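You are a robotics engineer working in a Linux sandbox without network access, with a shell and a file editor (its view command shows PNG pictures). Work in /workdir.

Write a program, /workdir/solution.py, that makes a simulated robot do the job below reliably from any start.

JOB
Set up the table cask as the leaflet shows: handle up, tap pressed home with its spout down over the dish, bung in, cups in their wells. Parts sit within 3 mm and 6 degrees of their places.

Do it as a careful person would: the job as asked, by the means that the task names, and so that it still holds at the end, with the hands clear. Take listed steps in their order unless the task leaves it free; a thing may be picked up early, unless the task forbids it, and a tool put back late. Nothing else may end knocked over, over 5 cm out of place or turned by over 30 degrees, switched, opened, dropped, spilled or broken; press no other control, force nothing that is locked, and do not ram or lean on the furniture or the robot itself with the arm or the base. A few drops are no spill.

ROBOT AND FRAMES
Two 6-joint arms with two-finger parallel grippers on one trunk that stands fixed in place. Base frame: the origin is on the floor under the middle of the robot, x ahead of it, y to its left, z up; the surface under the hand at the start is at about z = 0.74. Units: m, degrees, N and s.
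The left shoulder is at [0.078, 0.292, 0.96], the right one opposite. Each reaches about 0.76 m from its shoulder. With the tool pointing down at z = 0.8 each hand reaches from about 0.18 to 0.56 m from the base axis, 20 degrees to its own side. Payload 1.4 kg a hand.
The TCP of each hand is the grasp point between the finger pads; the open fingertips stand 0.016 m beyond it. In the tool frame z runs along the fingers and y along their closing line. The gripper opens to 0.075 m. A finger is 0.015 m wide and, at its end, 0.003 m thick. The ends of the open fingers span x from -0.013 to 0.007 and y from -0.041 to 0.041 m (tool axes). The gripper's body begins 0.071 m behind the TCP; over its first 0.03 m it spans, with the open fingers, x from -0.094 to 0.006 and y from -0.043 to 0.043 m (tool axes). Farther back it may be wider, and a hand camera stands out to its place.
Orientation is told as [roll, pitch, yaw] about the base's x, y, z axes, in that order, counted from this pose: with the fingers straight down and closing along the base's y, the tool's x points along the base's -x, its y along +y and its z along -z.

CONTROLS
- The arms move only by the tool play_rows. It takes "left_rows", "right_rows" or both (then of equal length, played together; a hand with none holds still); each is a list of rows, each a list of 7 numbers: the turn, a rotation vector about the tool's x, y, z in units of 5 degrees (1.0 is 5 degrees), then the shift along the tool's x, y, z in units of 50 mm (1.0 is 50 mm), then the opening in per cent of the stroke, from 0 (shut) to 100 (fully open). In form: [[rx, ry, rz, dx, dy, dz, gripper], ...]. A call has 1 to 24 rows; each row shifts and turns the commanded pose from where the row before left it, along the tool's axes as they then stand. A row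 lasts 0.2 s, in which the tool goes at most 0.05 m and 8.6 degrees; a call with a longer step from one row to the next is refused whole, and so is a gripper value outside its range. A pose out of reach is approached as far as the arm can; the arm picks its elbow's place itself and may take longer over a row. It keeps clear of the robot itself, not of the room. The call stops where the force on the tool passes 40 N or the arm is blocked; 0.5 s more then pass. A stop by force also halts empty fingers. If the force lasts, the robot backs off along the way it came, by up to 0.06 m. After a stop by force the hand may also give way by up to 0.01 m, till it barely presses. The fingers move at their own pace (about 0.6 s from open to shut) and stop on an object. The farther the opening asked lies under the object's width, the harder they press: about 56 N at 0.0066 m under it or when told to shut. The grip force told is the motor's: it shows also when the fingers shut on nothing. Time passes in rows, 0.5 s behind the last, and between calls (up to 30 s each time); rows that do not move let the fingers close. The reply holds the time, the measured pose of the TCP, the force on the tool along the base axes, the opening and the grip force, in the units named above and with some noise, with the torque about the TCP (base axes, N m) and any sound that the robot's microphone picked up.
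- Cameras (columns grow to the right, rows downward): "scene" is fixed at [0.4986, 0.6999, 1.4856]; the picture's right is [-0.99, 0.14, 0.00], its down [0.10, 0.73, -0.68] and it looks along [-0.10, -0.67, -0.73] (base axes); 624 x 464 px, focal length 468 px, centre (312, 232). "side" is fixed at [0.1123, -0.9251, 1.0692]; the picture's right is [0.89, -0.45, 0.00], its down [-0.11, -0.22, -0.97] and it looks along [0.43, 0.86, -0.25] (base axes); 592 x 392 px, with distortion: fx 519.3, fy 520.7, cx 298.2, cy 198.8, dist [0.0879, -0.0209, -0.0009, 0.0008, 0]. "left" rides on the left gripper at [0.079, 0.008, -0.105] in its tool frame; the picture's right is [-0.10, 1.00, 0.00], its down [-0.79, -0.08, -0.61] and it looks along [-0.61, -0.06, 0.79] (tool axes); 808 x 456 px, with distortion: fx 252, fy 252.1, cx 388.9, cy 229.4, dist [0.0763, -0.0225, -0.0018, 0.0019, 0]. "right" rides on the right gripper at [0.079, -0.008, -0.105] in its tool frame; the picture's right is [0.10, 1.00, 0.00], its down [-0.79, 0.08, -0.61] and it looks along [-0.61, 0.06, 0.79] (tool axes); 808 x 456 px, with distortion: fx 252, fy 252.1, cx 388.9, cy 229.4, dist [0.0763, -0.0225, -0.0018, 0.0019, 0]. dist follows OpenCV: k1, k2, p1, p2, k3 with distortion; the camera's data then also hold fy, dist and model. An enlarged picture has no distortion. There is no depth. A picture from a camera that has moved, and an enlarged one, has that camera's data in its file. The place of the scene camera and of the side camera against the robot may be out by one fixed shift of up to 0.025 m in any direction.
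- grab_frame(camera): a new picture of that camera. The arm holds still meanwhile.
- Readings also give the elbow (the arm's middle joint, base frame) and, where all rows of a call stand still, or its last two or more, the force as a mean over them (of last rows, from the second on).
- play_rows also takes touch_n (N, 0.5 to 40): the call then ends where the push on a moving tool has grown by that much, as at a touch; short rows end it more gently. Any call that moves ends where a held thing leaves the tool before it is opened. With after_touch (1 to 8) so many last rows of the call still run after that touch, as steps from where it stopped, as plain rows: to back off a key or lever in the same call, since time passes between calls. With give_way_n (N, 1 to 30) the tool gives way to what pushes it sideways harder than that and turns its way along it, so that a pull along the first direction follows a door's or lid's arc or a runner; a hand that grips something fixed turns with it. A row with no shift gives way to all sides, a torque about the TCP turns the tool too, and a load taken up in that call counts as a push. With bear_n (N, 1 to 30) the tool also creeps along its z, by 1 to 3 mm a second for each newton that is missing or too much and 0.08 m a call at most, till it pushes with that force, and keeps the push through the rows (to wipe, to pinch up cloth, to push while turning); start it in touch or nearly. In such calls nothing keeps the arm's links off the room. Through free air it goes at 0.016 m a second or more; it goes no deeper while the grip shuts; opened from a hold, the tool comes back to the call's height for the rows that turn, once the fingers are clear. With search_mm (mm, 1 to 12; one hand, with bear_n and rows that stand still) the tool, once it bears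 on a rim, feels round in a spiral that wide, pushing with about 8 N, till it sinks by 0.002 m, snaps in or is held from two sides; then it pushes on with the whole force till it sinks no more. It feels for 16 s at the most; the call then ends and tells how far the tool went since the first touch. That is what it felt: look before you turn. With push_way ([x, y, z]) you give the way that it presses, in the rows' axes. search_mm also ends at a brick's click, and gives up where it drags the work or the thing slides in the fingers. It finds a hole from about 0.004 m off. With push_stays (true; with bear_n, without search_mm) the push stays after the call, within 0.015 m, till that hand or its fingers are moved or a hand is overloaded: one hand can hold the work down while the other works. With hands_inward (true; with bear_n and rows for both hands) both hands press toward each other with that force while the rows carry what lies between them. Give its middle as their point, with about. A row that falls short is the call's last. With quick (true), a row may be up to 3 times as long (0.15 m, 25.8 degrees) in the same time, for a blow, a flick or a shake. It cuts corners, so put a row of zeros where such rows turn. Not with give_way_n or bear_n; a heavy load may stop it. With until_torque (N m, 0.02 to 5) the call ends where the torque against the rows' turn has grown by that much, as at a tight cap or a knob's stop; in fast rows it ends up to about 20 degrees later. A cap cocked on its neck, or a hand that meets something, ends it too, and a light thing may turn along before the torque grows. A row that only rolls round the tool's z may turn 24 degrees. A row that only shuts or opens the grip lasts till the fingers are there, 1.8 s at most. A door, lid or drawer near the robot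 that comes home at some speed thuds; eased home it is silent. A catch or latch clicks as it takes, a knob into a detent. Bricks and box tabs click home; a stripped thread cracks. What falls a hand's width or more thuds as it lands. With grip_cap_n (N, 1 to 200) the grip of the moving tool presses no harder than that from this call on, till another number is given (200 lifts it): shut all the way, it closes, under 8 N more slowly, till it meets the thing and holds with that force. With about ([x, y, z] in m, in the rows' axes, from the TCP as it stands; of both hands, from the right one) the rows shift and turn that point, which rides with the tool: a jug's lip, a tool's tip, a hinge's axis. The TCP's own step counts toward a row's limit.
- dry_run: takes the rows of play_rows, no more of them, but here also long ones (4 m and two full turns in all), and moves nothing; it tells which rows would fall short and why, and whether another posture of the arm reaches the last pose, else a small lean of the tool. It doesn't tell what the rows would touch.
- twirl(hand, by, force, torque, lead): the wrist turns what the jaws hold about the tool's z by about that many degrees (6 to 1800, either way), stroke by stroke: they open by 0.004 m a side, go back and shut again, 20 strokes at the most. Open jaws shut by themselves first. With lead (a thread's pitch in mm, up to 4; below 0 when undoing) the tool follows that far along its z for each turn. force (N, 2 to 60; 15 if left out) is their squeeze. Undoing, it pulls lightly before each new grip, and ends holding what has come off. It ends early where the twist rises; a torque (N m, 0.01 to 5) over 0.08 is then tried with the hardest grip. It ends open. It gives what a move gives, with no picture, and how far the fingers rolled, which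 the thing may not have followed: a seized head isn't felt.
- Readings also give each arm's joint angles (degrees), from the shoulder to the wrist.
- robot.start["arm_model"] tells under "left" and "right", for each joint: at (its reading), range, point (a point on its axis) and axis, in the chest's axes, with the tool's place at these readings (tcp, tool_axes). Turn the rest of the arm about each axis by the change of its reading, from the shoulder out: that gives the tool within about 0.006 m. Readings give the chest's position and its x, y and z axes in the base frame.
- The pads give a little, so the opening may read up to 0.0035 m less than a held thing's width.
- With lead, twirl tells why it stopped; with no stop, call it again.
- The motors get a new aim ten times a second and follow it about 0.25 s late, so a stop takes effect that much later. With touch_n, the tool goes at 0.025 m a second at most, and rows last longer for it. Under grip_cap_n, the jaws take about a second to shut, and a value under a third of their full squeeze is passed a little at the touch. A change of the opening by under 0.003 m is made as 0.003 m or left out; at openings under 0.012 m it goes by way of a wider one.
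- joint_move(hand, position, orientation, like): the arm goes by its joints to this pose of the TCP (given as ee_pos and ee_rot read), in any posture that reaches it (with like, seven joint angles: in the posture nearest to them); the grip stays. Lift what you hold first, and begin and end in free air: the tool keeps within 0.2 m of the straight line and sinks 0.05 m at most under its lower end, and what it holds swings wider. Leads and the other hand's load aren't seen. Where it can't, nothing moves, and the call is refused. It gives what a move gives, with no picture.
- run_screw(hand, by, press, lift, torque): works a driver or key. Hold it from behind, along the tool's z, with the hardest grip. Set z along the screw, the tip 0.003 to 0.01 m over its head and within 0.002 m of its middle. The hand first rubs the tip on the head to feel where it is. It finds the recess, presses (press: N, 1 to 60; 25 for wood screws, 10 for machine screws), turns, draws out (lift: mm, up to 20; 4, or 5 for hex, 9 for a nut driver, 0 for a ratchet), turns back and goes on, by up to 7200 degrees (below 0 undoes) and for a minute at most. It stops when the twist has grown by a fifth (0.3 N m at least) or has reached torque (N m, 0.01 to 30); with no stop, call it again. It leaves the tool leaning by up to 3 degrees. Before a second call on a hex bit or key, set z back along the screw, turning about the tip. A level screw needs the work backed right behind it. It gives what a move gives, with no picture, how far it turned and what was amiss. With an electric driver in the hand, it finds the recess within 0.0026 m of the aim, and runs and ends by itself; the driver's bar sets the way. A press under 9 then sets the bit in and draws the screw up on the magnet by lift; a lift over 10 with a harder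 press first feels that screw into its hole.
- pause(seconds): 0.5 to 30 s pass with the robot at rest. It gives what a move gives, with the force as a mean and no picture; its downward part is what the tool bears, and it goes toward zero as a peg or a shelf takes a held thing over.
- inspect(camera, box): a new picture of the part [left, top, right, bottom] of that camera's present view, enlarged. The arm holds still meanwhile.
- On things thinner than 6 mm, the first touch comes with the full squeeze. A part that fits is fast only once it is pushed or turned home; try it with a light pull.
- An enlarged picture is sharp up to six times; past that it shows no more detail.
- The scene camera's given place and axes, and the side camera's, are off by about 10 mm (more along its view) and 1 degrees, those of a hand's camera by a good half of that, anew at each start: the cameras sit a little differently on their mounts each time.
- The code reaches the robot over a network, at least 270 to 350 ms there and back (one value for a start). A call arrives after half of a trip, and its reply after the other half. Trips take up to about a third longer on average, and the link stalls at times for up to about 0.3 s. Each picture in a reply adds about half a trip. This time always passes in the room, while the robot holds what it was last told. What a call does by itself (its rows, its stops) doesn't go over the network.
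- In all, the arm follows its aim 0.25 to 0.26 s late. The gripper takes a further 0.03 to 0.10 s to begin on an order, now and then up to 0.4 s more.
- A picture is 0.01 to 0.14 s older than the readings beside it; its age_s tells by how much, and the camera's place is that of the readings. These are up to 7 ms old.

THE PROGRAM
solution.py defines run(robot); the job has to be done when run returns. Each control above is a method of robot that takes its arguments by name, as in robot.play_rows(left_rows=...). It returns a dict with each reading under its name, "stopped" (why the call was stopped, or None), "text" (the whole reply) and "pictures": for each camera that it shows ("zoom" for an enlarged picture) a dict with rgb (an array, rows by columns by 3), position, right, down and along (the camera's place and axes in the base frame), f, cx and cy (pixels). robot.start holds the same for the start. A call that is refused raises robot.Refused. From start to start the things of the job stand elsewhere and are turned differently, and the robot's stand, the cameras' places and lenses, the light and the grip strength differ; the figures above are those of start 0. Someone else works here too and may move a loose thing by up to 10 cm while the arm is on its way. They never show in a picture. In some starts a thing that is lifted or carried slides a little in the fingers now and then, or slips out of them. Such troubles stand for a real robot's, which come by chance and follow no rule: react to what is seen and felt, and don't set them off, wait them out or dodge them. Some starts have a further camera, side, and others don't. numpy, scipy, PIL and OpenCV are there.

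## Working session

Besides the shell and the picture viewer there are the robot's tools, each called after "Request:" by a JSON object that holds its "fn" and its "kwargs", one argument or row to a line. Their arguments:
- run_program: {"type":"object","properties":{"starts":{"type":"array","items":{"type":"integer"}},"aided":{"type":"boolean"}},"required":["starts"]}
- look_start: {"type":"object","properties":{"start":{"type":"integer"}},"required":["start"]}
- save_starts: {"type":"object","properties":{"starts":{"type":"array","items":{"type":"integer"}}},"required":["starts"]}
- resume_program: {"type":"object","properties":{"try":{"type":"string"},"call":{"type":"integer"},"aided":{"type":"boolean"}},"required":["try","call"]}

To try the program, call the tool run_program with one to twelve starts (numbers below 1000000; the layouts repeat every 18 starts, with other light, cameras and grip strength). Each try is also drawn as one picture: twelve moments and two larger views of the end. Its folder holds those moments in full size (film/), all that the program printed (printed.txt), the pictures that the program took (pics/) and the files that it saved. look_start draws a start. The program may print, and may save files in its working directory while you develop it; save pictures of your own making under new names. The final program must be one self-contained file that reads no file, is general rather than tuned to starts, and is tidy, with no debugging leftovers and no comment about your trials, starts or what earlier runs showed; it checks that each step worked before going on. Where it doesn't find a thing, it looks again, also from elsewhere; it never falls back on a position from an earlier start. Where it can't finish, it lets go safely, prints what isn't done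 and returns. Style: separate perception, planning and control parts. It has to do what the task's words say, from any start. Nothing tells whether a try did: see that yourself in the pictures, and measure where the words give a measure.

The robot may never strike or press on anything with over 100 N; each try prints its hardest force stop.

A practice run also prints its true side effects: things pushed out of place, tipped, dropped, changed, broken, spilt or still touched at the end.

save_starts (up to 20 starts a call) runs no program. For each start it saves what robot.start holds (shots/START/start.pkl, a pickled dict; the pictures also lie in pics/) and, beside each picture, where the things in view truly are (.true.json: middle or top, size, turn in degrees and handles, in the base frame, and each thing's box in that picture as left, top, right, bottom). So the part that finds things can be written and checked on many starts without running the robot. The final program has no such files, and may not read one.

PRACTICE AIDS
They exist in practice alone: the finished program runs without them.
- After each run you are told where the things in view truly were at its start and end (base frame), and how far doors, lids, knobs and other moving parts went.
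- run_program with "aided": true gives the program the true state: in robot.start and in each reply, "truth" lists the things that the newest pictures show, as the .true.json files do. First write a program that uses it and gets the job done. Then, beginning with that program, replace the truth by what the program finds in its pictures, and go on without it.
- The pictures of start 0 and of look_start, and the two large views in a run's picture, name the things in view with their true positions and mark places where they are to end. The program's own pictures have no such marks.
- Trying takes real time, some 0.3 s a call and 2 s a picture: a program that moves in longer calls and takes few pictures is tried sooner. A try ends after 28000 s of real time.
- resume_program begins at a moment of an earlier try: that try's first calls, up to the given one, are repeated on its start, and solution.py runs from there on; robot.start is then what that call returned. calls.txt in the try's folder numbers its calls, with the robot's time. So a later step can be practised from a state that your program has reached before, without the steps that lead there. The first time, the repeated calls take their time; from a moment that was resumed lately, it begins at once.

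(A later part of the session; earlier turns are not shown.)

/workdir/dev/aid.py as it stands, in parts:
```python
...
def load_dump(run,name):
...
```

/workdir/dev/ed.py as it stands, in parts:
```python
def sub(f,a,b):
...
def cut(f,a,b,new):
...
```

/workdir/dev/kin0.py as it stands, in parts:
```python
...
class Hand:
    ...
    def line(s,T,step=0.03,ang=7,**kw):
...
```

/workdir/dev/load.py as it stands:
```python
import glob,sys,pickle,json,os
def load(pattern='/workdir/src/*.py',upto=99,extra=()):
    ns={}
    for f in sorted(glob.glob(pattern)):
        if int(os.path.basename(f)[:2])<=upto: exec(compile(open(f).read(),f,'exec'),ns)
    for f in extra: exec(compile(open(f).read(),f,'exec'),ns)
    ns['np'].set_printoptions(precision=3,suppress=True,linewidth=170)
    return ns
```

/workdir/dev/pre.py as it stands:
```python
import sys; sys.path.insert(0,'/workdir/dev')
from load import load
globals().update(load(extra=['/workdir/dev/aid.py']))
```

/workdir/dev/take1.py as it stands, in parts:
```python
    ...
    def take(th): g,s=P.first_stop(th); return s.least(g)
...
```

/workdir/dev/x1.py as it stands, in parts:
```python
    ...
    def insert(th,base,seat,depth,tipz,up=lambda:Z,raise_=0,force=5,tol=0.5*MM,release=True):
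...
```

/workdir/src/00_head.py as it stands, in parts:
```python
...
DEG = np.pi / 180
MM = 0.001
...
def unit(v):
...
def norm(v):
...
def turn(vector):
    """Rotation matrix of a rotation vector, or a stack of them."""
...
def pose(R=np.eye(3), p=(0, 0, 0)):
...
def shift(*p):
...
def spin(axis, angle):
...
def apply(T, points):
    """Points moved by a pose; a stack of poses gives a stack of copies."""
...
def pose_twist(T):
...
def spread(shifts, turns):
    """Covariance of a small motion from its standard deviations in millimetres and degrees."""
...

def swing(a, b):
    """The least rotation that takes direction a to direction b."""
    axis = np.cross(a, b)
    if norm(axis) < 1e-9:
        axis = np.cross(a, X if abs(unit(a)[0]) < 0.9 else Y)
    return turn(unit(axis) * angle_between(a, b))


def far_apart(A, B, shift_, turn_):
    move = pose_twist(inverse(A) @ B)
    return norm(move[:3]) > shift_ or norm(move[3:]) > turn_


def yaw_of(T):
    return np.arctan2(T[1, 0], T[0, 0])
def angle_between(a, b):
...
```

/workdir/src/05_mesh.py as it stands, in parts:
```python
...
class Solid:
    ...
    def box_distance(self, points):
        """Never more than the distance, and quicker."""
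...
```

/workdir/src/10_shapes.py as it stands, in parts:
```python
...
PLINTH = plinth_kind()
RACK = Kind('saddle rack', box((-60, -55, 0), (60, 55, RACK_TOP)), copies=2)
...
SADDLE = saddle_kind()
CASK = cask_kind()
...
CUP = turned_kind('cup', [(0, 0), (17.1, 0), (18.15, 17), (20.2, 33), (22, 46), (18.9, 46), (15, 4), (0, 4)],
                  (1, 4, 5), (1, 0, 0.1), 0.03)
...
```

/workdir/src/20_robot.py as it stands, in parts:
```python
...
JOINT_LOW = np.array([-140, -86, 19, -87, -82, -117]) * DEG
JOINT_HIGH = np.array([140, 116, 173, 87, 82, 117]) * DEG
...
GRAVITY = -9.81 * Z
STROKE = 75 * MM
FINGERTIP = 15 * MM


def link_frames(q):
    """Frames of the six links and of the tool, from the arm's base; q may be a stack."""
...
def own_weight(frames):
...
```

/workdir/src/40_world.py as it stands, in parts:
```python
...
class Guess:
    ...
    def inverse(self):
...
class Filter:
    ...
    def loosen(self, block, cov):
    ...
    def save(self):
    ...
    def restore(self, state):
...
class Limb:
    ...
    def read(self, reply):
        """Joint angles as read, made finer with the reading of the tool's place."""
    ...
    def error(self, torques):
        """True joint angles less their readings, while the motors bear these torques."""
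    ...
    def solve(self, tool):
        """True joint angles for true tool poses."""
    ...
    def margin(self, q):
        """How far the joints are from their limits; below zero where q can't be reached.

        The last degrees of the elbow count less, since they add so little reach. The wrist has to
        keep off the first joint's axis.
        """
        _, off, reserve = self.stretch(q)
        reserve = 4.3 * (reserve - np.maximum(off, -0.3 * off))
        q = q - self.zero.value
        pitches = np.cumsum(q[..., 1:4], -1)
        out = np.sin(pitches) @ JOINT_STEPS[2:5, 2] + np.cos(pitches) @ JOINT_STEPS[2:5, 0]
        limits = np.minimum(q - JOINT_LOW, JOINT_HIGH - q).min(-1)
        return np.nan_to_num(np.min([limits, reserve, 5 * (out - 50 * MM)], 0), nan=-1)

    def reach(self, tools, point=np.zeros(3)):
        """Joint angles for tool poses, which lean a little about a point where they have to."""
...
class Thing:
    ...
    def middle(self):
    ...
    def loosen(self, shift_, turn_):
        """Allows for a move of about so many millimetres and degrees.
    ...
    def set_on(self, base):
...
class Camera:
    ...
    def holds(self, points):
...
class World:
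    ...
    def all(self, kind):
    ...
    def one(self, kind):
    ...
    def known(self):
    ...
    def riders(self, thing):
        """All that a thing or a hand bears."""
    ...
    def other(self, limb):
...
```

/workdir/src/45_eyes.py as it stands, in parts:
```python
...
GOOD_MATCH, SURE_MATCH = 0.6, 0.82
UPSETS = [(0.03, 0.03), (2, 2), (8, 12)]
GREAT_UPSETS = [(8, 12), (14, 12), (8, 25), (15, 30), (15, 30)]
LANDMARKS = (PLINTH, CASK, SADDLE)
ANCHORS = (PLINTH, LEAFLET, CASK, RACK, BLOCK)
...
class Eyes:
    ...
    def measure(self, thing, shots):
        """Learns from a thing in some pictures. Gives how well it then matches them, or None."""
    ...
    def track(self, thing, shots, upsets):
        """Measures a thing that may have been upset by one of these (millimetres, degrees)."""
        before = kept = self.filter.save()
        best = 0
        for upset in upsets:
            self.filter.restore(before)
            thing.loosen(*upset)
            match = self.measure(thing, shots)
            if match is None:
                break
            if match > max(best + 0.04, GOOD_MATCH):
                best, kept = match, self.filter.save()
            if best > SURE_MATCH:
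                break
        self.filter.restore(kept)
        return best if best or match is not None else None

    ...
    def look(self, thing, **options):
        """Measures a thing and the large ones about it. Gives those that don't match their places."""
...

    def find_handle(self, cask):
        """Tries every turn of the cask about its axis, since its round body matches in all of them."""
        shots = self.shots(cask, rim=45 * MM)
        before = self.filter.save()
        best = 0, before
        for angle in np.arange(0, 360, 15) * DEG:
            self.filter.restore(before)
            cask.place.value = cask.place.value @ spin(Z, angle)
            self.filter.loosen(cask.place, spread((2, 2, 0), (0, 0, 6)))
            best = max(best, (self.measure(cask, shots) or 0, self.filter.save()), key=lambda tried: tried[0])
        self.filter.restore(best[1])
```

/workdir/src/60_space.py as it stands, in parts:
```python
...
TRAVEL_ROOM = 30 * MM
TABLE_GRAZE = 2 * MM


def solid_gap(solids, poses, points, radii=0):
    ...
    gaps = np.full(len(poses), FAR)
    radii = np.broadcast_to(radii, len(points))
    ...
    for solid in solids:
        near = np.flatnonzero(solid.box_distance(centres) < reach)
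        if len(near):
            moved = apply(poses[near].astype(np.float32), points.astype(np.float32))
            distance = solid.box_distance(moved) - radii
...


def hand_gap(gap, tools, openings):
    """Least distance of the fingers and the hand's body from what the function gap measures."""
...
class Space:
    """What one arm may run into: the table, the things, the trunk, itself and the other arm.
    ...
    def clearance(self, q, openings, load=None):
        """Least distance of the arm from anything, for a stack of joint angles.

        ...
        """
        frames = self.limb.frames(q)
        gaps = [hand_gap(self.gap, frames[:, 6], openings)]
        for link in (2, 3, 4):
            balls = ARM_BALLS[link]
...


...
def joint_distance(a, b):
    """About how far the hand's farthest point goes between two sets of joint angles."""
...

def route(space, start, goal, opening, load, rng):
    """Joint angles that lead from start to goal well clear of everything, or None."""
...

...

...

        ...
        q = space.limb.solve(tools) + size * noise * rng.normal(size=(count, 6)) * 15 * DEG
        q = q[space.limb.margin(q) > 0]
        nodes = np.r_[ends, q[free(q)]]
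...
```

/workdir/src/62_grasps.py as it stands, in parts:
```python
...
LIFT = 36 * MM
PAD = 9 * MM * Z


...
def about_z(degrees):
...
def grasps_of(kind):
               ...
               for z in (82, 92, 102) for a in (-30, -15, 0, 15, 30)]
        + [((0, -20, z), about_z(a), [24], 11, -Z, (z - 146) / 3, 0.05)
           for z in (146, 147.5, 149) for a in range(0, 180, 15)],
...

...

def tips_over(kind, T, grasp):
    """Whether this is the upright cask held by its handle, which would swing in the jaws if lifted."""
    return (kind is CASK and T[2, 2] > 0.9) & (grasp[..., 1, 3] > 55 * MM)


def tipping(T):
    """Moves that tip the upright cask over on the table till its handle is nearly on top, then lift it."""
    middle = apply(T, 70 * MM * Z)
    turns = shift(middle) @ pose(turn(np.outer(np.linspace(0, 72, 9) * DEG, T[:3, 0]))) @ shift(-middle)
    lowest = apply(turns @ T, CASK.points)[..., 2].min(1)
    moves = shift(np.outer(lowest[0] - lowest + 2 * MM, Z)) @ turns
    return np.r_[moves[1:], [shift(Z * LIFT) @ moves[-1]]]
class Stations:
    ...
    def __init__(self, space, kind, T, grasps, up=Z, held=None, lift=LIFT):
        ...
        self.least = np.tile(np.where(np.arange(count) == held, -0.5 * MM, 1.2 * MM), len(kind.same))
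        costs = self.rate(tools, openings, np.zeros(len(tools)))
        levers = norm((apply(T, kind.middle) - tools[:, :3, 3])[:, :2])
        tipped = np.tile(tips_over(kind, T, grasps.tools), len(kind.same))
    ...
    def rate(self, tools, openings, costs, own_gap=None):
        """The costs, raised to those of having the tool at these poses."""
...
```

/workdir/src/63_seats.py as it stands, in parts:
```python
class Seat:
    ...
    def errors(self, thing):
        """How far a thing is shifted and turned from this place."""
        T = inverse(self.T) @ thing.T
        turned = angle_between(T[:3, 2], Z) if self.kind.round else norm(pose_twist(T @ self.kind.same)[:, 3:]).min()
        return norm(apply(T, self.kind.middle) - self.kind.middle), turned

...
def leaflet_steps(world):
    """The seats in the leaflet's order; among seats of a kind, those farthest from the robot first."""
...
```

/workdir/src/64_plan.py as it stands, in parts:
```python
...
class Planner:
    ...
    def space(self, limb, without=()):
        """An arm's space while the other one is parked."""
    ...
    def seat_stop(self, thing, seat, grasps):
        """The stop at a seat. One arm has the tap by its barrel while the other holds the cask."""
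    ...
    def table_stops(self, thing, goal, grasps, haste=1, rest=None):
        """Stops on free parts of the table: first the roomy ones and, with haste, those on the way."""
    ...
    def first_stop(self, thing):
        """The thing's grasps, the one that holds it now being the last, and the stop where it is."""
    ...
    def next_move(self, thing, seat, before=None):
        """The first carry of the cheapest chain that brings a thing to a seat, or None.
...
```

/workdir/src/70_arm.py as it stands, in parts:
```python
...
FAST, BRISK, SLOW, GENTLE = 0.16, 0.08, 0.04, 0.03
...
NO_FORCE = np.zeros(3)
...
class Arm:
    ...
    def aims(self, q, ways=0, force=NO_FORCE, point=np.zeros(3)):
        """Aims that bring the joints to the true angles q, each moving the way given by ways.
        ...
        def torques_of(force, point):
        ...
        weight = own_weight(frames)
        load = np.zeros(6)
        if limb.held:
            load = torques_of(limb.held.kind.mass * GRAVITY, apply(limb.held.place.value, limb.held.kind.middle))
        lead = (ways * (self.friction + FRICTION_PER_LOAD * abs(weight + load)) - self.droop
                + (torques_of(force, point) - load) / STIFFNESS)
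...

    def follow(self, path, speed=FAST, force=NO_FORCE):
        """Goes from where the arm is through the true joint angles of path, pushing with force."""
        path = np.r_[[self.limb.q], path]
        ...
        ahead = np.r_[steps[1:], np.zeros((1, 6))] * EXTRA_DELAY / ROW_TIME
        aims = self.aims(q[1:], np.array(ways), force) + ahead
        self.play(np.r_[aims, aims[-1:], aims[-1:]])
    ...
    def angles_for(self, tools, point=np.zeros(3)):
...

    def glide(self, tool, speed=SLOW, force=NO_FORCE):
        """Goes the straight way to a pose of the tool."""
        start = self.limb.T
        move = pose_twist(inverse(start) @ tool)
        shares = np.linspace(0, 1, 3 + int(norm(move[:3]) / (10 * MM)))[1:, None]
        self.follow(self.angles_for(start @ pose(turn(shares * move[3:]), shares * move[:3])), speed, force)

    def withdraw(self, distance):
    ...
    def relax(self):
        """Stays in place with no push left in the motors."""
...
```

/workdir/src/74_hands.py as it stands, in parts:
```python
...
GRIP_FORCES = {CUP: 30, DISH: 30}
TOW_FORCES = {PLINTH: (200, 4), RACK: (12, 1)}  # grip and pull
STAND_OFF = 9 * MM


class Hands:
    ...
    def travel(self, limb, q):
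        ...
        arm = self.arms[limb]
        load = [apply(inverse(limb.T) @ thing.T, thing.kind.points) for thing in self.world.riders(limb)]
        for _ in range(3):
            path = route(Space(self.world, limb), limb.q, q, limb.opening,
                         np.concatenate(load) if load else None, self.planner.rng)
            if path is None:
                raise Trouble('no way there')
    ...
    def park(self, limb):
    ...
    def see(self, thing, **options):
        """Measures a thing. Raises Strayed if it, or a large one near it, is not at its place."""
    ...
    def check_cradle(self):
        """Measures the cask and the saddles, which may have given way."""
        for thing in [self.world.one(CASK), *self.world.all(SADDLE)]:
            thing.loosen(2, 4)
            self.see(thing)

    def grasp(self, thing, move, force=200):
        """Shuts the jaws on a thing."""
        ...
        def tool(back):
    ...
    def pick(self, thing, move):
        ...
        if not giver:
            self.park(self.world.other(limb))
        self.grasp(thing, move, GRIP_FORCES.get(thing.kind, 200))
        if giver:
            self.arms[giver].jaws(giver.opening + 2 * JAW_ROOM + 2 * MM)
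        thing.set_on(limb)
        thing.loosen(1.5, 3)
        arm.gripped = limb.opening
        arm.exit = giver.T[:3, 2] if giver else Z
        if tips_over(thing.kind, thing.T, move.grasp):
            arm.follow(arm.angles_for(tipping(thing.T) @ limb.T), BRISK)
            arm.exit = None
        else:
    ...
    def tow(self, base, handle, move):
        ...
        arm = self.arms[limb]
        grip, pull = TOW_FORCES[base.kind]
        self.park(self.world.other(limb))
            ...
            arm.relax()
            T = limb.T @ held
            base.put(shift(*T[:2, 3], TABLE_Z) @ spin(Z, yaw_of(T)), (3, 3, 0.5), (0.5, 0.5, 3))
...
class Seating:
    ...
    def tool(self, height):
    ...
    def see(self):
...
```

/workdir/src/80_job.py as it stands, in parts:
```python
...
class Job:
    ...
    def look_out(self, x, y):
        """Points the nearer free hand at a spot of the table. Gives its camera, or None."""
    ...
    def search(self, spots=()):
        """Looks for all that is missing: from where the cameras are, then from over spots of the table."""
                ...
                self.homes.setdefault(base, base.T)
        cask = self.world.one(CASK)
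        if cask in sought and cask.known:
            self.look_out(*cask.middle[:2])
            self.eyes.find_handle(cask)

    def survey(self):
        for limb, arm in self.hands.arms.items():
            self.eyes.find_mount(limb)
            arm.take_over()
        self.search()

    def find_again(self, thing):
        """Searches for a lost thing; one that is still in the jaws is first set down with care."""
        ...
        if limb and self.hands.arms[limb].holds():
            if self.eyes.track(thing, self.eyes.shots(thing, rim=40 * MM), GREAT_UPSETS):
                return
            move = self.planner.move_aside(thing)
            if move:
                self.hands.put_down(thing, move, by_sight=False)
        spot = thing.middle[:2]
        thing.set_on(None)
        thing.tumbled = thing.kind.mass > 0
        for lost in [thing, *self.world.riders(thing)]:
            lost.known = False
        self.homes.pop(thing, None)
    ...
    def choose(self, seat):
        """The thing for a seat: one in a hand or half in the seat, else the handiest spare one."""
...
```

```bash
cd /workdir; cat > /tmp/e1.py <<'EOF'
import sys; sys.path.insert(0,'/workdir/dev')
from ed import *
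# --- geometry
cut('src/00_head.py','def swing(a, b):','def far_apart','''def swing(a, b):
    """The least rotation that takes direction a to direction b, or a stack of them."""
    axis = np.cross(a, b)
    axis = np.where(norm(axis)[..., None] > 1e-9, axis, np.cross(a, np.eye(3)[np.argmin(np.abs(a), -1)]))
    return turn(unit(axis) * angle_between(a, b)[..., None])


def part_way(A, B, share):
    """The pose, or poses, at a share of the straight way from A to B."""
    move = np.multiply.outer(share, pose_twist(inverse(A) @ B))
    return A @ pose(turn(move[..., 3:]), move[..., :3])


''')
# --- memory
sub('src/60_space.py','''TABLE_GRAZE = 2 * MM
''','''TABLE_GRAZE = 2 * MM
BATCH = 600
''')
sub('src/60_space.py','''        near = np.flatnonzero(solid.box_distance(centres) < reach)
        if len(near):
''','''        within = np.flatnonzero(solid.box_distance(centres) < reach)
        for first in range(0, len(within), BATCH):
            near = within[first:first + BATCH]
''')
sub('src/60_space.py','''        frames = self.limb.frames(q)
        gaps = [hand_gap(self.gap, frames[:, 6], openings)]
''','''        if len(q) > BATCH:
            halves = zip(np.array_split(q, 2), np.array_split(np.broadcast_to(openings, len(q)), 2))
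            return np.concatenate([self.clearance(*half, load) for half in halves])
        frames = self.limb.frames(q)
        gaps = [hand_gap(self.gap, frames[:, 6], openings)]
''')
# --- route
cut('src/60_space.py','def route(space','        q = q[space.limb.margin(q) > 0]','''def route(space, start, goal, opening, load, rng, steady=False):
    """Joint angles that lead from start to goal well clear of everything, or None.

    With steady, the hand keeps its load from tilting more than the ends of the way call for.
    """
    ends = np.array([start, goal])
    end_gaps = space.clearance(ends, opening, load)
    ups = unit(np.linspace(*space.limb.frames(ends)[:, 6, 2, :3], 9))

    def free(q):
        near_ends = (end_gaps - 2 * MM + 0.12 * joint_distance(q[:, None], ends)).min(1)
        tilts = angle_between(space.limb.frames(q)[:, None, 6, 2, :3], ups).min(1)
        return (space.clearance(q, opening, load) > np.minimum(near_ends, room)) & (steady * tilts < sway * DEG)

    def open_between(a, b):
        return free(np.linspace(a, b, 3 + int(joint_distance(a, b) / (14 * MM)))[1:-1]).all()

    for count, noise, room, sway in ((60, 0.5, TRAVEL_ROOM, 9), (150, 1, 20 * MM, 11), (400, 1.5, 12 * MM, 16),
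                                     (400, 1.5, 12 * MM, 30), (400, 2, 9 * MM, 60)):
        share = np.clip(rng.uniform(-0.5, 1.5, (count, 1)), 0, 1)
        size = rng.uniform(0.1, 1, (count, 1))
        q = start + share * (goal - start) + size * noise * rng.normal(size=(count, 6)) * 15 * DEG
        tools = space.limb.frames(q)[:, 6]
        inward = unit(space.limb.root[:3, 3] - tools[:, :3, 3]) * [1, 1, 0]
        tools[:, :3, 3] += size * (0.2 * Z + inward * rng.uniform(0, 0.15, (count, 1)))
        if steady:
            R = tools[:, :3, :3]
            R[:] = swing(np.einsum('nij,nj->ni', R, ups[0] + share * (ups[-1] - ups[0])), Z) @ R
        q = space.limb.solve(tools)
''')
sub('src/74_hands.py','''        load = [apply(inverse(limb.T) @ thing.T, thing.kind.points) for thing in self.world.riders(limb)]
        for _ in range(3):
            path = route(Space(self.world, limb), limb.q, q, limb.opening,
                         np.concatenate(load) if load else None, self.planner.rng)
''','''        load = [apply(inverse(limb.T) @ thing.T, thing.kind.points) for thing in self.world.riders(limb)]
        for _ in range(3):
            path = route(Space(self.world, limb), limb.q, q, limb.opening, np.concatenate(load) if load else None,
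                         self.planner.rng, steady=limb.held is self.world.one(CASK))
''')
# --- margins
sub('src/40_world.py','''        limits = np.minimum(q - JOINT_LOW, JOINT_HIGH - q).min(-1)
''','''        limits = np.minimum(q + np.minimum(self.zero.value, 0) - JOINT_LOW,
                            JOINT_HIGH - q - np.maximum(self.zero.value, 0)).min(-1)
''')
# --- cask grasps
sub('src/62_grasps.py','''(z - 146) / 3, 0.05)''','''(z - 146) / 3 + 3 * about_z(a)[0] ** 2, 0.05)''')
cut('src/62_grasps.py','def tips_over(','def tipping','''def tips_over(kind, T, grasp):
    """Whether this is the upright cask held by its handle, which would swing in the jaws if lifted."""
    return (kind is CASK and T[2, 2] > 0.9) & (grasp[..., 1, 3] > 45 * MM)


def dangles(kind, T, grasp):
    """Whether this is the cask held by its tap boss, which bears it only while it hangs upright."""
    return (kind is CASK and T[2, 2] < 0.9) & (grasp[..., 1, 3] < 10 * MM)


''')
sub('src/62_grasps.py','''        costs = self.rate(tools, openings, np.zeros(len(tools)))
''','''        costs = self.rate(tools, openings, np.tile(np.where(dangles(kind, T, grasps.tools), np.inf, 0), len(kind.same)))
''')
# --- arm
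sub('src/70_arm.py','''        load = np.zeros(6)
        if limb.held:
            load = torques_of(limb.held.kind.mass * GRAVITY, apply(limb.held.place.value, limb.held.kind.middle))
''','''        load = sum(torques_of(thing.kind.mass * GRAVITY, apply(inverse(limb.T), thing.middle))
                   for thing in self.world.riders(limb))
''')
sub('src/70_arm.py','''        start = self.limb.T
        move = pose_twist(inverse(start) @ tool)
        shares = np.linspace(0, 1, 3 + int(norm(move[:3]) / (10 * MM)))[1:, None]
        self.follow(self.angles_for(start @ pose(turn(shares * move[3:]), shares * move[:3])), speed, force)
''','''        start = self.limb.T
        shares = np.linspace(0, 1, 3 + int(norm(tool[:3, 3] - start[:3, 3]) / (10 * MM)))[1:]
        self.follow(self.angles_for(part_way(start, tool, shares)), speed)
''')
sub('src/70_arm.py','def glide(self, tool, speed=SLOW, force=NO_FORCE):','def glide(self, tool, speed=SLOW):')
sub('src/70_arm.py','''    def follow(self, path, speed=FAST, force=NO_FORCE):
        """Goes from where the arm is through the true joint angles of path, pushing with force."""''','''    def follow(self, path, speed=FAST):
        """Goes from where the arm is through the true joint angles of path."""''')
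sub('src/70_arm.py','self.aims(q[1:], np.array(ways), force)','self.aims(q[1:], np.array(ways))')
# --- tow
sub('src/74_hands.py','''TOW_FORCES = {PLINTH: (200, 4), RACK: (12, 1)}  # grip and pull
''','''TOW_GRIPS = {PLINTH: 200, RACK: 12}
TOW_LEAD = np.array([2.5, 2, 2, 6, 6, 6]) * DEG
''')
cut('src/74_hands.py','        grip, pull = TOW_FORCES','            T = limb.T @ held','''        self.park(self.world.other(limb))
        self.grasp(handle, move, TOW_GRIPS[base.kind])
        goal = move.goal @ inverse(handle.T) @ base.T
        held = inverse(limb.T) @ base.T
        lead = np.zeros(6)
        for share in (0.5, 1, 1):
            q = arm.angles_for(part_way(base.T, goal, share) @ inverse(held))
            arm.follow([q + lead], GENTLE)
            lead = np.clip(lead + 0.8 * (q - limb.q), -TOW_LEAD, TOW_LEAD)
            arm.relax()
''')
# --- seats
sub('src/63_seats.py','''        """How far a thing is shifted and turned from this place."""
        T = inverse(self.T) @ thing.T
''','''        """How far a thing is shifted and turned from this place; a shift that the seat rules out counts less."""
        T = inverse(self.T) @ thing.T
        off = apply(T, self.kind.middle) - self.kind.middle
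        if self.depth:
            off *= 0.4, 1 if self.kind is SADDLE else 0.4, 1 if off[2] > 0 else 0.4
''')
sub('src/63_seats.py','return norm(apply(T, self.kind.middle) - self.kind.middle), turned','return norm(off), turned')
sub('src/74_hands.py','''        for thing in [self.world.one(CASK), *self.world.all(SADDLE)]:
            thing.loosen(2, 4)
            self.see(thing)
''','''        cask = self.world.one(CASK)
        cask.loosen(2, 4)
        for saddle in self.world.all(SADDLE):
            self.world.filter.loosen(saddle.place, SADDLE_WOBBLE)
        for thing in [cask, *self.world.all(SADDLE)]:
            self.see(thing)
''')
sub('src/74_hands.py','''STAND_OFF = 9 * MM
''','''STAND_OFF = 9 * MM
SADDLE_WOBBLE = spread((0.1, 0.4, 0.4), (4, 0.3, 0.3))
''')
# --- eyes
sub('src/45_eyes.py','''UPSETS = [(0.03, 0.03), (2, 2), (8, 12)]
GREAT_UPSETS = [(8, 12), (14, 12), (8, 25), (15, 30), (15, 30)]
''','''UPSETS = [(0.03, 0.03, 0), (2, 2, 0), (8, 12, 0), (2, 2, 0.25)]
GREAT_UPSETS = [(8, 12, 0), (14, 12, 0), (8, 25, 0.2), (15, 30, 0.2), (15, 30, 0)]
''')
sub('src/45_eyes.py','''        """Measures a thing that may have been upset by one of these (millimetres, degrees)."""
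        before = kept = self.filter.save()
        best = 0
        for upset in upsets:
            self.filter.restore(before)
            thing.loosen(*upset)
''','''        """Measures a thing that may have been upset. Gives how well it matches: 0 if lost, None if unseen.

        Each upset is its shift and turn, and how far the arms' joints are off (millimetres, degrees).
        """
        before = kept = self.filter.save()
        best = 0
        for *upset, wander in upsets:
            if wander and best:
                break
            self.filter.restore(before)
            thing.loosen(*upset)
            for limb in self.world.limbs:
                self.filter.loosen(limb.wander, np.eye(6) * (wander * DEG) ** 2)
''')
cut('src/45_eyes.py','    def find_handle(self, cask):',None,'''    def try_places(self, thing, places, cov, rim):
        """Measures a thing from each of these places on its base. Keeps the best match, if it is a good one."""
        shots = self.shots(thing, rim=rim)
        before = self.filter.save()
        best = GOOD_MATCH, before
        for place in places:
            self.filter.restore(before)
            thing.place.value = place
            self.filter.loosen(thing.place, cov)
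            best = max(best, (self.measure(thing, shots) or 0, self.filter.save()), key=lambda tried: tried[0])
        self.filter.restore(best[1])
        return best[1] is not before

    def find_handle(self, cask):
        """Tries every turn of the cask about its axis, since its round body matches in all of them."""
        turns = spin(Z, np.arange(0, 360, 15) * DEG)
        self.try_places(cask, cask.place.value @ turns, spread((2, 2, 0), (0, 0, 6)), 45 * MM)

    def find_in_hand(self, thing):
        """Looks for a held thing that has slid in the jaws, or has swung about their closing line."""
        if self.track(thing, self.shots(thing, rim=40 * MM), GREAT_UPSETS):
            return True
        swings = shift(PAD) @ spin(Y, np.arange(-90, 91, 12) * DEG) @ shift(-PAD)
        return self.try_places(thing, swings @ thing.place.value, spread(4, 5), 30 * MM + thing.kind.radius / 2)
''')
sub('src/62_grasps.py','''PAD = 9 * MM * Z
''','')
sub('src/20_robot.py','''FINGERTIP = 15 * MM
''','''FINGERTIP = 15 * MM
PAD = 9 * MM * Z
''')
sub('src/80_job.py','''            if self.eyes.track(thing, self.eyes.shots(thing, rim=40 * MM), GREAT_UPSETS):
                return
''','''            if self.eyes.find_in_hand(thing):
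                return
''')
sub('src/80_job.py','''        spot = thing.middle[:2]
        thing.set_on(None)
''','''        spot = thing.middle[:2]
        if isinstance(thing.base, Thing) and self.look_out(*spot) and thing not in self.eyes.look(thing):
            return
        thing.set_on(None)
''')
sub('src/80_job.py','''            self.search()
            raise Stumped''','''            self.search()
            self.setbacks += 3 * (self.choose(seat) is None)
            raise Stumped''')
EOF
python /tmp/e1.py && cat > /tmp/t1.py <<'EOF'
exec(open('/workdir/dev/pre.py').read())
import resource,time
w,d=load_dump('025_start20','w1425'); P=Planner(w); seats=leaflet_steps(w)
for th in w.all(CUP):
    if th.known and not any(s.holds(th) for s in seats):
        s=[s for s in seats if s.kind is CUP and not any(s.holds(t) for t in w.things)][0]
        t=time.time(); m=P.next_move(th,s); print(th.middle,th.T[2,:3],m and (m.cost,len(m.via)),time.time()-t,resource.getrusage(0).ru_maxrss/1e3,flush=True)
EOF
OMP_NUM_THREADS=1 timeout 560 python /tmp/t1.py
```

```text
[ 0.563 -0.389  0.762] [0.001 0.007 1.   ] (np.float64(3.4873469955937417), 0) 1.243948221206665 112.26
[ 0.304 -0.34   0.763] [ 0.006 -0.011  1.   ] None 7.2960193157196045 373.832
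```

```bash
cd /workdir; cat > /tmp/t1.py <<'EOF'
exec(open('/workdir/dev/pre.py').read())
w,d=load_dump('025_start20','w1425')
for t in w.known(): print(t.kind.name,t.middle,t.T[2,:3], round(yaw_of(t.T)/DEG))
EOF
OMP_NUM_THREADS=1 timeout 560 python /tmp/t1.py; for r in 025_start7 025_start11 025_start14 025_start10 025_start6 025_start9 025_start13 025_start16; do echo $r $(grep -m1 "FILL cask" runs/$r/log.txt); done
```

```text
plinth [0.468 0.001 0.752] [-0.002 -0.004  1.   ] -89
leaflet [ 0.792 -0.068  0.873] [ 0.004 -0.009  1.   ] 0
cask [ 0.292 -0.26   0.809] [ 0.455  0.885 -0.095] -165
saddle rack [0.604 0.222 0.748] [0.002 0.001 1.   ] 111
tap block [0.441 0.235 0.751] [-0.001  0.001  1.   ] -90
saddle [0.545 0.002 0.796] [ 0.002 -0.004  1.   ] 91
saddle [0.461 0.    0.796] [0.001 0.003 1.   ] 91
cup [0.516 0.1   0.776] [ 0.    -0.002  1.   ] -134
cup [ 0.563 -0.389  0.762] [0.001 0.007 1.   ] 33
cup [ 0.304 -0.34   0.763] [ 0.006 -0.011  1.   ] -156
cup [ 0.518 -0.096  0.776] [-0.001  0.     1.   ] 16
dish [0.394 0.    0.764] [-0.001 -0.004  1.   ] -60
tap [ 0.248 -0.183  0.765] [ 0.469  0.878 -0.099] -165
bung [0.521 0.204 0.755] [-0.003  0.005  1.   ] -17
025_start7 256 514 FILL cask [ 0.46 -0.004 0.864]
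025_start11 235 470 FILL cask [0.441 0.078 0.864]
025_start14 234 482 FILL cask [0.487 0.165 0.864]
025_start10 223 459 FILL cask [ 0.56 -0.016 0.864]
025_start6 233 460 FILL cask [0.648 0.153 0.863]
025_start9 195 402 FILL cask [0.61 0.063 0.864]
025_start13 259 602 FILL cask [0.612 0.002 0.864]
025_start16 221 519 FILL cask [0.545 0.117 0.864]
```

```bash
cd /workdir; cat > dev/casktest.py <<'EOF'
exec(open('/workdir/dev/pre.py').read())
import time,sys
def setq(l,q): l.torques=own_weight(link_frames(q)); l.aim=l.reading=q-l.error(l.torques)
for a in sys.argv[1:]:
    r,c=a.split(':'); w,d=load_dump(r,f'w{int(c):04d}'); P=Planner(w); seats=leaflet_steps(w); seat=seats[3]; th=w.one(CASK); m=None; out=r
    for l in w.limbs: setq(l,P.park(l)); l.opening=0.03
    for _ in range(8):
        t=time.time(); m=P.next_move(th,seat,m)
        if m is None: out+=' NONE'; break
        l=m.limb
        if th.limb is not l:
            out+=f"\n   pick {l.name} via {len(m.via)} cost {m.cost:.0f} g{(m.grasp[:3,3]/MM).round()} close{m.grasp[:3,1].round(1)} {time.time()-t:.0f}s"
            setq(l,l.reach(th.T@m.grasp)); tip=tips_over(CASK,th.T,m.grasp); mv=tipping(th.T)[-1] if tip else shift(Z*LIFT); th.set_on(l); l.opening=m.width-0.002
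            setq(l,l.reach(mv@l.T)); continue
        goal=m.goal@inverse(th.place.value); mv=tipping(m.goal)[-1] if tips_over(CASK,m.goal,m.grasp) else shift(Z*LIFT); q=l.reach(mv@goal); t=time.time()
        path=route(Space(w,l),l.q,q,l.opening,apply(th.place.value,CASK.points),P.rng,True)
        if path is None: out+=' NOROUTE'
        else:
            qs=np.concatenate([np.linspace(a,b,20) for a,b in zip(path,path[1:])]); ups=l.frames(qs)[:,6,2,:3]; ref=unit(np.linspace(ups[0],ups[-1],20))
            out+=f" -> nodes {len(path)} tilt {angle_between(ups[:,None],ref).min(1).max()/DEG:.0f} ends {angle_between(ups[0],ups[-1])/DEG:.0f} len {joint_distance(path[1:],path[:-1]).sum():.2f} {time.time()-t:.0f}s"
        if not m.via: break
        setq(l,l.reach(goal)); th.set_on(None); setq(l,P.park(l))
    print(out,flush=True)
EOF
export OMP_NUM_THREADS=1; (timeout 570 python dev/casktest.py 025_start7:256 025_start11:235 025_start14:234 025_start10:223 > /tmp/a.txt 2>&1 &) ; timeout 570 python dev/casktest.py 025_start6:233 025_start9:195 025_start13:259 025_start16:221; sleep 20; cat /tmp/a.txt
```

```text
025_start6
   pick right via 1 cost 25 g[ -7. -13. 152.] close[ 0.7  0.7 -0. ] 12s -> nodes 4 tilt 6 ends 0 len 0.80 0s
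   pick right via 0 cost 5 g[-0. 79. 86.] close[-1.  0. -0.] 2s -> nodes 5 tilt 3 ends 18 len 0.83 1s
025_start9
   pick right via 1 cost 26 g[  8. -20. 157.] close[ 0. -1. -0.] 8s -> nodes 4 tilt 0 ends 0 len 0.59 0s
   pick right via 0 cost 6 g[ 0. 79. 86.] close[-1. -0. -0.] 1s -> nodes 4 tilt 0 ends 18 len 0.64 0s
025_start13
   pick right via 1 cost 22 g[ -6. -14. 157.] close[ 0.7  0.7 -0. ] 10s -> nodes 3 tilt 4 ends 0 len 0.50 0s
   pick right via 0 cost 5 g[-0. 81. 87.] close[-1.  0.  0.] 2s -> nodes 4 tilt 8 ends 18 len 0.83 1s
025_start16
   pick right via 1 cost 28 g[  8. -20. 157.] close[ 0. -1. -0.] 8s -> nodes 4 tilt 0 ends 0 len 0.67 0s
   pick right via 0 cost 7 g[ 0. 78. 85.] close[-1. -0. -0.] 1s -> nodes 5 tilt 0 ends 18 len 0.70 0s
025_start7
   pick right via 2 cost 49 g[  7. -24. 157.] close[-0.5 -0.9 -0. ] 31s -> nodes 3 tilt 3 ends 0 len 0.59 0s
   pick right via 1 cost 26 g[  6. -14. 157.] close[ 0.7 -0.7  0. ] 2s -> nodes 3 tilt 6 ends 0 len 0.79 0s
   pick left via 0 cost 8 g[  1.  87. 103.] close[ 1.  -0.3 -0. ] 2s -> nodes 4 tilt 1 ends 18 len 0.51 0s
```

```bash
sleep 120; cat /tmp/a.txt; pgrep -f casktest
```

```text
025_start7
   pick right via 2 cost 49 g[  7. -24. 157.] close[-0.5 -0.9 -0. ] 31s -> nodes 3 tilt 3 ends 0 len 0.59 0s
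   pick right via 1 cost 26 g[  6. -14. 157.] close[ 0.7 -0.7  0. ] 2s -> nodes 3 tilt 6 ends 0 len 0.79 0s
   pick left via 0 cost 8 g[  1.  87. 103.] close[ 1.  -0.3 -0. ] 2s -> nodes 4 tilt 1 ends 18 len 0.51 0s
025_start11 NONE
025_start14
   pick right via 1 cost 25 g[ -7. -13. 152.] close[0.7 0.7 0. ] 5s -> nodes 3 tilt 3 ends 0 len 0.38 0s
   pick right via 0 cost 7 g[-3. 86. 81.] close[0.9 0.5 0. ] 1s -> nodes 3 tilt 1 ends 18 len 0.31 0s
025_start10
   pick right via 1 cost 28 g[  7. -24. 157.] close[-0.5 -0.9 -0. ] 21s -> nodes 5 tilt 0 ends 0 len 0.71 0s
   pick left via 0 cost 4 g[ 0. 80. 87.] close[-1. -0. -0.] 1s -> nodes 3 tilt 6 ends 18 len 0.80 0s
```

```bash
cd /workdir; cat > /tmp/t1.py <<'EOF'
exec(open('/workdir/dev/pre.py').read())
def setq(l,q): l.torques=own_weight(link_frames(q)); l.aim=l.reading=q-l.error(l.torques)
for r,c in (('025_start11',235),('025_start7',256)):
    w,d=load_dump(r,f'w{c:04d}'); P=Planner(w); seats=leaflet_steps(w); seat=seats[3]; th=w.one(CASK)
    for t in w.known(): print(' ',t.kind.name,t.middle[:2], round(yaw_of(t.T)/DEG),end=';')
    g,first=P.first_stop(th); last=P.seat_stop(th,seat,g); print('\nseat',seat.T[:3,3],seat.T[:3,2])
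    for nm,s in (('first',first.take),('last',last.bring)):
        for l,st in s.items():
            c=st.costs+g.costs; k=np.argsort(c)[:5]; print(nm,l.name,np.isfinite(c).sum(),[(round(c[i]),(g.tools[i,:3,3]/MM).round().tolist(),g.tools[i,:3,2].round(1).tolist()) for i in k if np.isfinite(c[i])])
    n=0
    for s in itertools.islice(P.table_stops(th,seat.T,g),60):
        a={l.name[0]:round(min(99,(first.take[l].costs+s.bring[l].costs+g.costs).min())) for l in w.limbs}; b={l.name[0]:round(min(99,(last.bring[l].costs+s.take[l].costs+g.costs).min())) for l in w.limbs}
        if min(a.values())<99 or min(b.values())<99: print('   ',s.T[:2,3].round(2),round(yaw_of(s.T)/DEG),a,b)
EOF
OMP_NUM_THREADS=1 timeout 560 python /tmp/t1.py
```

```text
  plinth [0.457 0.182] 171;  leaflet [0.792 0.126] -1;  cask [ 0.572 -0.053] -94;  saddle rack [0.56  0.404] -108;  tap block [0.447 0.379] -90;  saddle [0.446 0.107] 171;  saddle [0.459 0.189] 171;  cup [ 0.313 -0.099] 164;  cup [ 0.535 -0.197] -153;  cup [ 0.432 -0.084] 63;  cup [ 0.414 -0.183] -112;  dish [0.469 0.255] -69;  tap [0.31  0.436] 139;  bung [0.351 0.505] -11;
seat [0.441 0.078 0.864] [ 0.155  0.988 -0.   ]
first left 24 [(11, [-10.0, -20.0, 152.0], [1.0, -0.0, -0.3]), (11, [-11.0, -20.0, 151.0], [1.0, -0.0, -0.2]), (12, [-7.0, -24.0, 157.0], [0.6, 0.4, -0.7]), (12, [-11.0, -20.0, 149.0], [1.0, -0.0, -0.0]), (12, [-6.0, -26.0, 157.0], [0.5, 0.5, -0.7])]
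first right 64 [(9, [8.0, -22.0, 157.0], [-0.7, 0.2, -0.7]), (10, [8.0, -20.0, 157.0], [-0.7, 0.0, -0.7]), (10, [6.0, -22.0, 158.0], [-0.6, 0.2, -0.8]), (10, [10.0, -20.0, 152.0], [-1.0, 0.0, -0.3]), (10, [7.0, -24.0, 157.0], [-0.6, 0.4, -0.7])]
last left 133 [(3, [1.0, 87.0, 81.0], [-0.2, -0.9, -0.5]), (3, [1.0, 87.0, 80.0], [-0.2, -0.9, -0.3]), (3, [1.0, 84.0, 87.0], [-0.2, -0.9, -0.5]), (3, [1.0, 87.0, 82.0], [-0.2, -0.8, -0.6]), (3, [1.0, 85.0, 86.0], [-0.2, -0.9, -0.3])]
last right 68 [(4, [0.0, 81.0, 77.0], [0.0, -0.5, 0.9]), (4, [-0.0, 82.0, 77.0], [-0.2, -0.6, 0.8]), (4, [0.0, 80.0, 77.0], [0.0, -0.3, 1.0]), (4, [0.0, 82.0, 77.0], [-0.4, -0.6, 0.7]), (4, [-0.0, 81.0, 77.0], [-0.1, -0.4, 0.9])]
    [ 0.56 -0.07] 22 {'l': 23, 'r': 26} {'l': 99, 'r': 99}
    [ 0.56 -0.06] -159 {'l': 25, 'r': 17} {'l': 99, 'r': 99}
    [ 0.57 -0.06] 7 {'l': 19, 'r': 24} {'l': 99, 'r': 99}
    [ 0.6  -0.07] 154 {'l': 31, 'r': 18} {'l': 99, 'r': 99}
    [ 0.56 -0.04] 150 {'l': 29, 'r': 19} {'l': 99, 'r': 99}
    [ 0.48 -0.33] 30 {'l': 99, 'r': 27} {'l': 99, 'r': 99}
    [ 0.45 -0.32] -149 {'l': 26, 'r': 16} {'l': 99, 'r': 99}
    [ 0.56 -0.35] 1 {'l': 99, 'r': 23} {'l': 99, 'r': 99}
    [ 0.43 -0.31] -97 {'l': 22, 'r': 17} {'l': 99, 'r': 99}
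    [ 0.58 -0.34] 133 {'l': 99, 'r': 17} {'l': 99, 'r': 99}
    [ 0.47 -0.32] 95 {'l': 99, 'r': 19} {'l': 99, 'r': 99}
    [ 0.58 -0.36] -18 {'l': 99, 'r': 24} {'l': 99, 'r': 99}
    [ 0.39 -0.34] 8 {'l': 99, 'r': 21} {'l': 99, 'r': 99}
    [ 0.3  -0.24] -134 {'l': 21, 'r': 17} {'l': 99, 'r': 99}
    [ 0.57 -0.34] 6 {'l': 99, 'r': 25} {'l': 99, 'r': 99}
    [ 0.4  -0.33] 138 {'l': 99, 'r': 17} {'l': 99, 'r': 99}
    [ 0.54 -0.33] 113 {'l': 99, 'r': 18} {'l': 99, 'r': 99}
    [ 0.26 -0.32] -78 {'l': 18, 'r': 19} {'l': 99, 'r': 99}
    [ 0.48 -0.34] -154 {'l': 28, 'r': 16} {'l': 99, 'r': 99}
    [ 0.48 -0.34] 28 {'l': 99, 'r': 26} {'l': 99, 'r': 99}
    [ 0.53 -0.34] -8 {'l': 99, 'r': 23} {'l': 99, 'r': 99}
    [ 0.54 -0.32] 177 {'l': 99, 'r': 16} {'l': 99, 'r': 99}
    [ 0.34 -0.29] 11 {'l': 99, 'r': 21} {'l': 99, 'r': 99}
    [ 0.58 -0.35] 146 {'l': 99, 'r': 17} {'l': 99, 'r': 99}
    [ 0.45 -0.28] 177 {'l': 26, 'r': 16} {'l': 99, 'r': 99}
    [ 0.53 -0.32] -52 {'l': 99, 'r': 22} {'l': 99, 'r': 99}
    [ 0.46 -0.4 ] -116 {'l': 99, 'r': 17} {'l': 99, 'r': 99}
    [ 0.57 -0.35] 127 {'l': 99, 'r': 17} {'l': 99, 'r': 99}
    [ 0.38 -0.33] 118 {'l': 99, 'r': 17} {'l': 99, 'r': 99}
    [ 0.33 -0.36] 23 {'l': 99, 'r': 22} {'l': 99, 'r': 99}
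    [ 0.47 -0.42] -126 {'l': 99, 'r': 17} {'l': 99, 'r': 99}
    [ 0.36 -0.39] 73 {'l': 99, 'r': 21} {'l': 99, 'r': 99}
    [ 0.6  -0.36] 135 {'l': 99, 'r': 17} {'l': 99, 'r': 99}
    [ 0.6  -0.36] 3 {'l': 99, 'r': 31} {'l': 99, 'r': 99}
    [ 0.32 -0.4 ] -31 {'l': 99, 'r': 22} {'l': 99, 'r': 99}
    [ 0.43 -0.35] -57 {'l': 21, 'r': 20} {'l': 99, 'r': 99}
    [ 0.28 -0.23] -114 {'l': 18, 'r': 17} {'l': 99, 'r': 99}
    [ 0.29 -0.35] 177 {'l': 25, 'r': 18} {'l': 99, 'r': 99}
    [ 0.43 -0.42] -64 {'l': 99, 'r': 21} {'l': 99, 'r': 99}
    [ 0.43 -0.43] 65 {'l': 99, 'r': 23} {'l': 99, 'r': 99}
    [ 0.41 -0.32] -17 {'l': 99, 'r': 23} {'l': 99, 'r': 99}
    [ 0.45 -0.35] 157 {'l': 99, 'r': 16} {'l': 99, 'r': 99}
    [ 0.34 -0.26] 60 {'l': 99, 'r': 23} {'l': 99, 'r': 99}
    [ 0.42 -0.45] 117 {'l': 99, 'r': 17} {'l': 99, 'r': 99}
    [ 0.58 -0.31] 119 {'l': 99, 'r': 18} {'l': 99, 'r': 99}
    [ 0.28 -0.25] -141 {'l': 21, 'r': 20} {'l': 99, 'r': 99}
    [ 0.49 -0.45] -170 {'l': 99, 'r': 16} {'l': 99, 'r': 99}
    [ 0.46 -0.41] -16 {'l': 99, 'r': 22} {'l': 99, 'r': 99}
    [ 0.37 -0.32] -69 {'l': 18, 'r': 19} {'l': 99, 'r': 99}
    [ 0.32 -0.35] -92 {'l': 19, 'r': 18} {'l': 99, 'r': 99}
    [ 0.31 -0.36] 107 {'l': 99, 'r': 17} {'l': 99, 'r': 99}
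  plinth [0.48  0.099] 169;  leaflet [0.886 0.079] -5;  cask [ 0.637 -0.108] -91;  saddle rack [0.626 0.282] 65;  tap block [0.516 0.328] -90;  saddle [0.465 0.024] -11;  saddle [0.481 0.105] -11;  cup [ 0.432 -0.108] 131;  cup [0.702 0.002] -158;  cup [ 0.519 -0.197] 14;  cup [ 0.67  -0.221] 4;  dish [0.493 0.171] -71;  tap [0.343 0.276] 167;  bung [0.504 0.45 ] 1;
seat [ 0.46  -0.004  0.864] [0.192 0.981 0.001]
first left 16 [(11, [-11.0, -23.0, 151.0], [1.0, 0.3, -0.2]), (11, [-10.0, -23.0, 152.0], [0.9, 0.2, -0.3]), (11, [-11.0, -23.0, 149.0], [1.0, 0.3, -0.0]), (12, [-11.0, -20.0, 149.0], [1.0, -0.0, -0.0]), (13, [-11.0, -20.0, 151.0], [1.0, -0.0, -0.2])]
first right 38 [(11, [10.0, -23.0, 152.0], [-0.9, 0.2, -0.3]), (11, [7.0, -24.0, 157.0], [-0.6, 0.4, -0.7]), (11, [9.0, -25.0, 152.0], [-0.8, 0.5, -0.3]), (12, [11.0, -23.0, 151.0], [-1.0, 0.3, -0.2]), (12, [6.0, -26.0, 157.0], [-0.5, 0.5, -0.7])]
last left 166 [(3, [1.0, 84.0, 87.0], [-0.4, -0.8, -0.5]), (3, [1.0, 83.0, 87.0], [-0.4, -0.7, -0.6]), (3, [1.0, 84.0, 86.0], [-0.5, -0.8, -0.3]), (3, [0.0, 83.0, 87.0], [-0.2, -0.8, -0.6]), (3, [1.0, 87.0, 82.0], [-0.2, -0.8, -0.6])]
last right 83 [(4, [0.0, 83.0, 77.0], [-0.2, -0.7, 0.7]), (4, [0.0, 82.0, 77.0], [0.0, -0.6, 0.8]), (4, [1.0, 83.0, 77.0], [-0.4, -0.7, 0.6]), (4, [0.0, 81.0, 77.0], [0.0, -0.5, 0.9]), (4, [-0.0, 82.0, 77.0], [-0.2, -0.6, 0.8])]
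    [ 0.4  -0.28] 22 {'l': 99, 'r': 25} {'l': 99, 'r': 99}
    [ 0.55 -0.31] -159 {'l': 30, 'r': 19} {'l': 99, 'r': 99}
    [ 0.39 -0.27] 7 {'l': 99, 'r': 24} {'l': 99, 'r': 99}
    [ 0.36 -0.2 ] 154 {'l': 27, 'r': 20} {'l': 99, 'r': 99}
    [ 0.58 -0.34] 150 {'l': 99, 'r': 19} {'l': 99, 'r': 99}
    [ 0.47 -0.35] 30 {'l': 99, 'r': 28} {'l': 99, 'r': 99}
    [ 0.56 -0.31] -149 {'l': 30, 'r': 19} {'l': 99, 'r': 99}
    [ 0.47 -0.33] 1 {'l': 99, 'r': 24} {'l': 99, 'r': 99}
    [ 0.43 -0.31] -97 {'l': 19, 'r': 19} {'l': 99, 'r': 99}
    [ 0.32 -0.16] 133 {'l': 31, 'r': 99} {'l': 99, 'r': 99}
    [ 0.37 -0.24] -18 {'l': 20, 'r': 23} {'l': 99, 'r': 99}
    [ 0.31 -0.28] 8 {'l': 99, 'r': 24} {'l': 99, 'r': 99}
    [ 0.31 -0.17] -134 {'l': 20, 'r': 19} {'l': 99, 'r': 99}
    [ 0.45 -0.34] 6 {'l': 99, 'r': 24} {'l': 99, 'r': 99}
    [ 0.4 -0.3] 138 {'l': 99, 'r': 20} {'l': 99, 'r': 99}
    [ 0.54 -0.35] 113 {'l': 99, 'r': 28} {'l': 99, 'r': 99}
    [ 0.53 -0.35] 29 {'l': 99, 'r': 33} {'l': 99, 'r': 99}
    [ 0.3  -0.21] -78 {'l': 19, 'r': 19} {'l': 99, 'r': 99}
    [ 0.32 -0.26] -154 {'l': 24, 'r': 19} {'l': 99, 'r': 99}
    [ 0.32 -0.12] 28 {'l': 99, 'r': 23} {'l': 99, 'r': 99}
    [ 0.41 -0.27] -8 {'l': 22, 'r': 23} {'l': 99, 'r': 99}
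    [ 0.57 -0.35] 177 {'l': 99, 'r': 19} {'l': 99, 'r': 99}
    [ 0.54 -0.35] 11 {'l': 99, 'r': 28} {'l': 99, 'r': 99}
    [ 0.56 -0.3 ] 146 {'l': 99, 'r': 19} {'l': 99, 'r': 99}
    [ 0.49 -0.33] 177 {'l': 30, 'r': 19} {'l': 99, 'r': 99}
    [ 0.51 -0.34] -52 {'l': 25, 'r': 22} {'l': 99, 'r': 99}
    [ 0.54 -0.36] -116 {'l': 99, 'r': 19} {'l': 99, 'r': 99}
    [ 0.38 -0.25] 127 {'l': 99, 'r': 23} {'l': 99, 'r': 99}
    [ 0.47 -0.34] 16 {'l': 99, 'r': 26} {'l': 99, 'r': 99}
    [ 0.59 -0.4 ] 118 {'l': 99, 'r': 21} {'l': 99, 'r': 99}
    [ 0.43 -0.29] -126 {'l': 22, 'r': 19} {'l': 99, 'r': 99}
    [ 0.3  -0.12] 135 {'l': 31, 'r': 99} {'l': 99, 'r': 99}
    [ 0.59 -0.39] 3 {'l': 99, 'r': 29} {'l': 99, 'r': 99}
    [ 0.27 -0.33] -31 {'l': 99, 'r': 23} {'l': 99, 'r': 99}
    [ 0.47 -0.41] -57 {'l': 99, 'r': 22} {'l': 99, 'r': 99}
    [ 0.29 -0.14] -114 {'l': 19, 'r': 19} {'l': 99, 'r': 99}
    [ 0.31 -0.15] 177 {'l': 25, 'r': 20} {'l': 99, 'r': 99}
    [ 0.31 -0.22] -64 {'l': 20, 'r': 20} {'l': 99, 'r': 99}
    [ 0.31 -0.27] -17 {'l': 99, 'r': 23} {'l': 99, 'r': 99}
    [ 0.6  -0.33] 157 {'l': 99, 'r': 19} {'l': 99, 'r': 99}
    [ 0.36 -0.37] 117 {'l': 99, 'r': 20} {'l': 99, 'r': 99}
    [ 0.58 -0.31] 119 {'l': 99, 'r': 26} {'l': 99, 'r': 99}
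    [ 0.31 -0.32] -141 {'l': 21, 'r': 22} {'l': 99, 'r': 99}
    [ 0.29 -0.22] -170 {'l': 24, 'r': 19} {'l': 99, 'r': 99}
    [ 0.44 -0.35] -16 {'l': 99, 'r': 23} {'l': 99, 'r': 99}
    [ 0.43 -0.42] -69 {'l': 99, 'r': 21} {'l': 99, 'r': 99}
    [ 0.52 -0.38] -92 {'l': 99, 'r': 20} {'l': 99, 'r': 99}
    [ 0.34 -0.38] 107 {'l': 99, 'r': 22} {'l': 99, 'r': 99}
```

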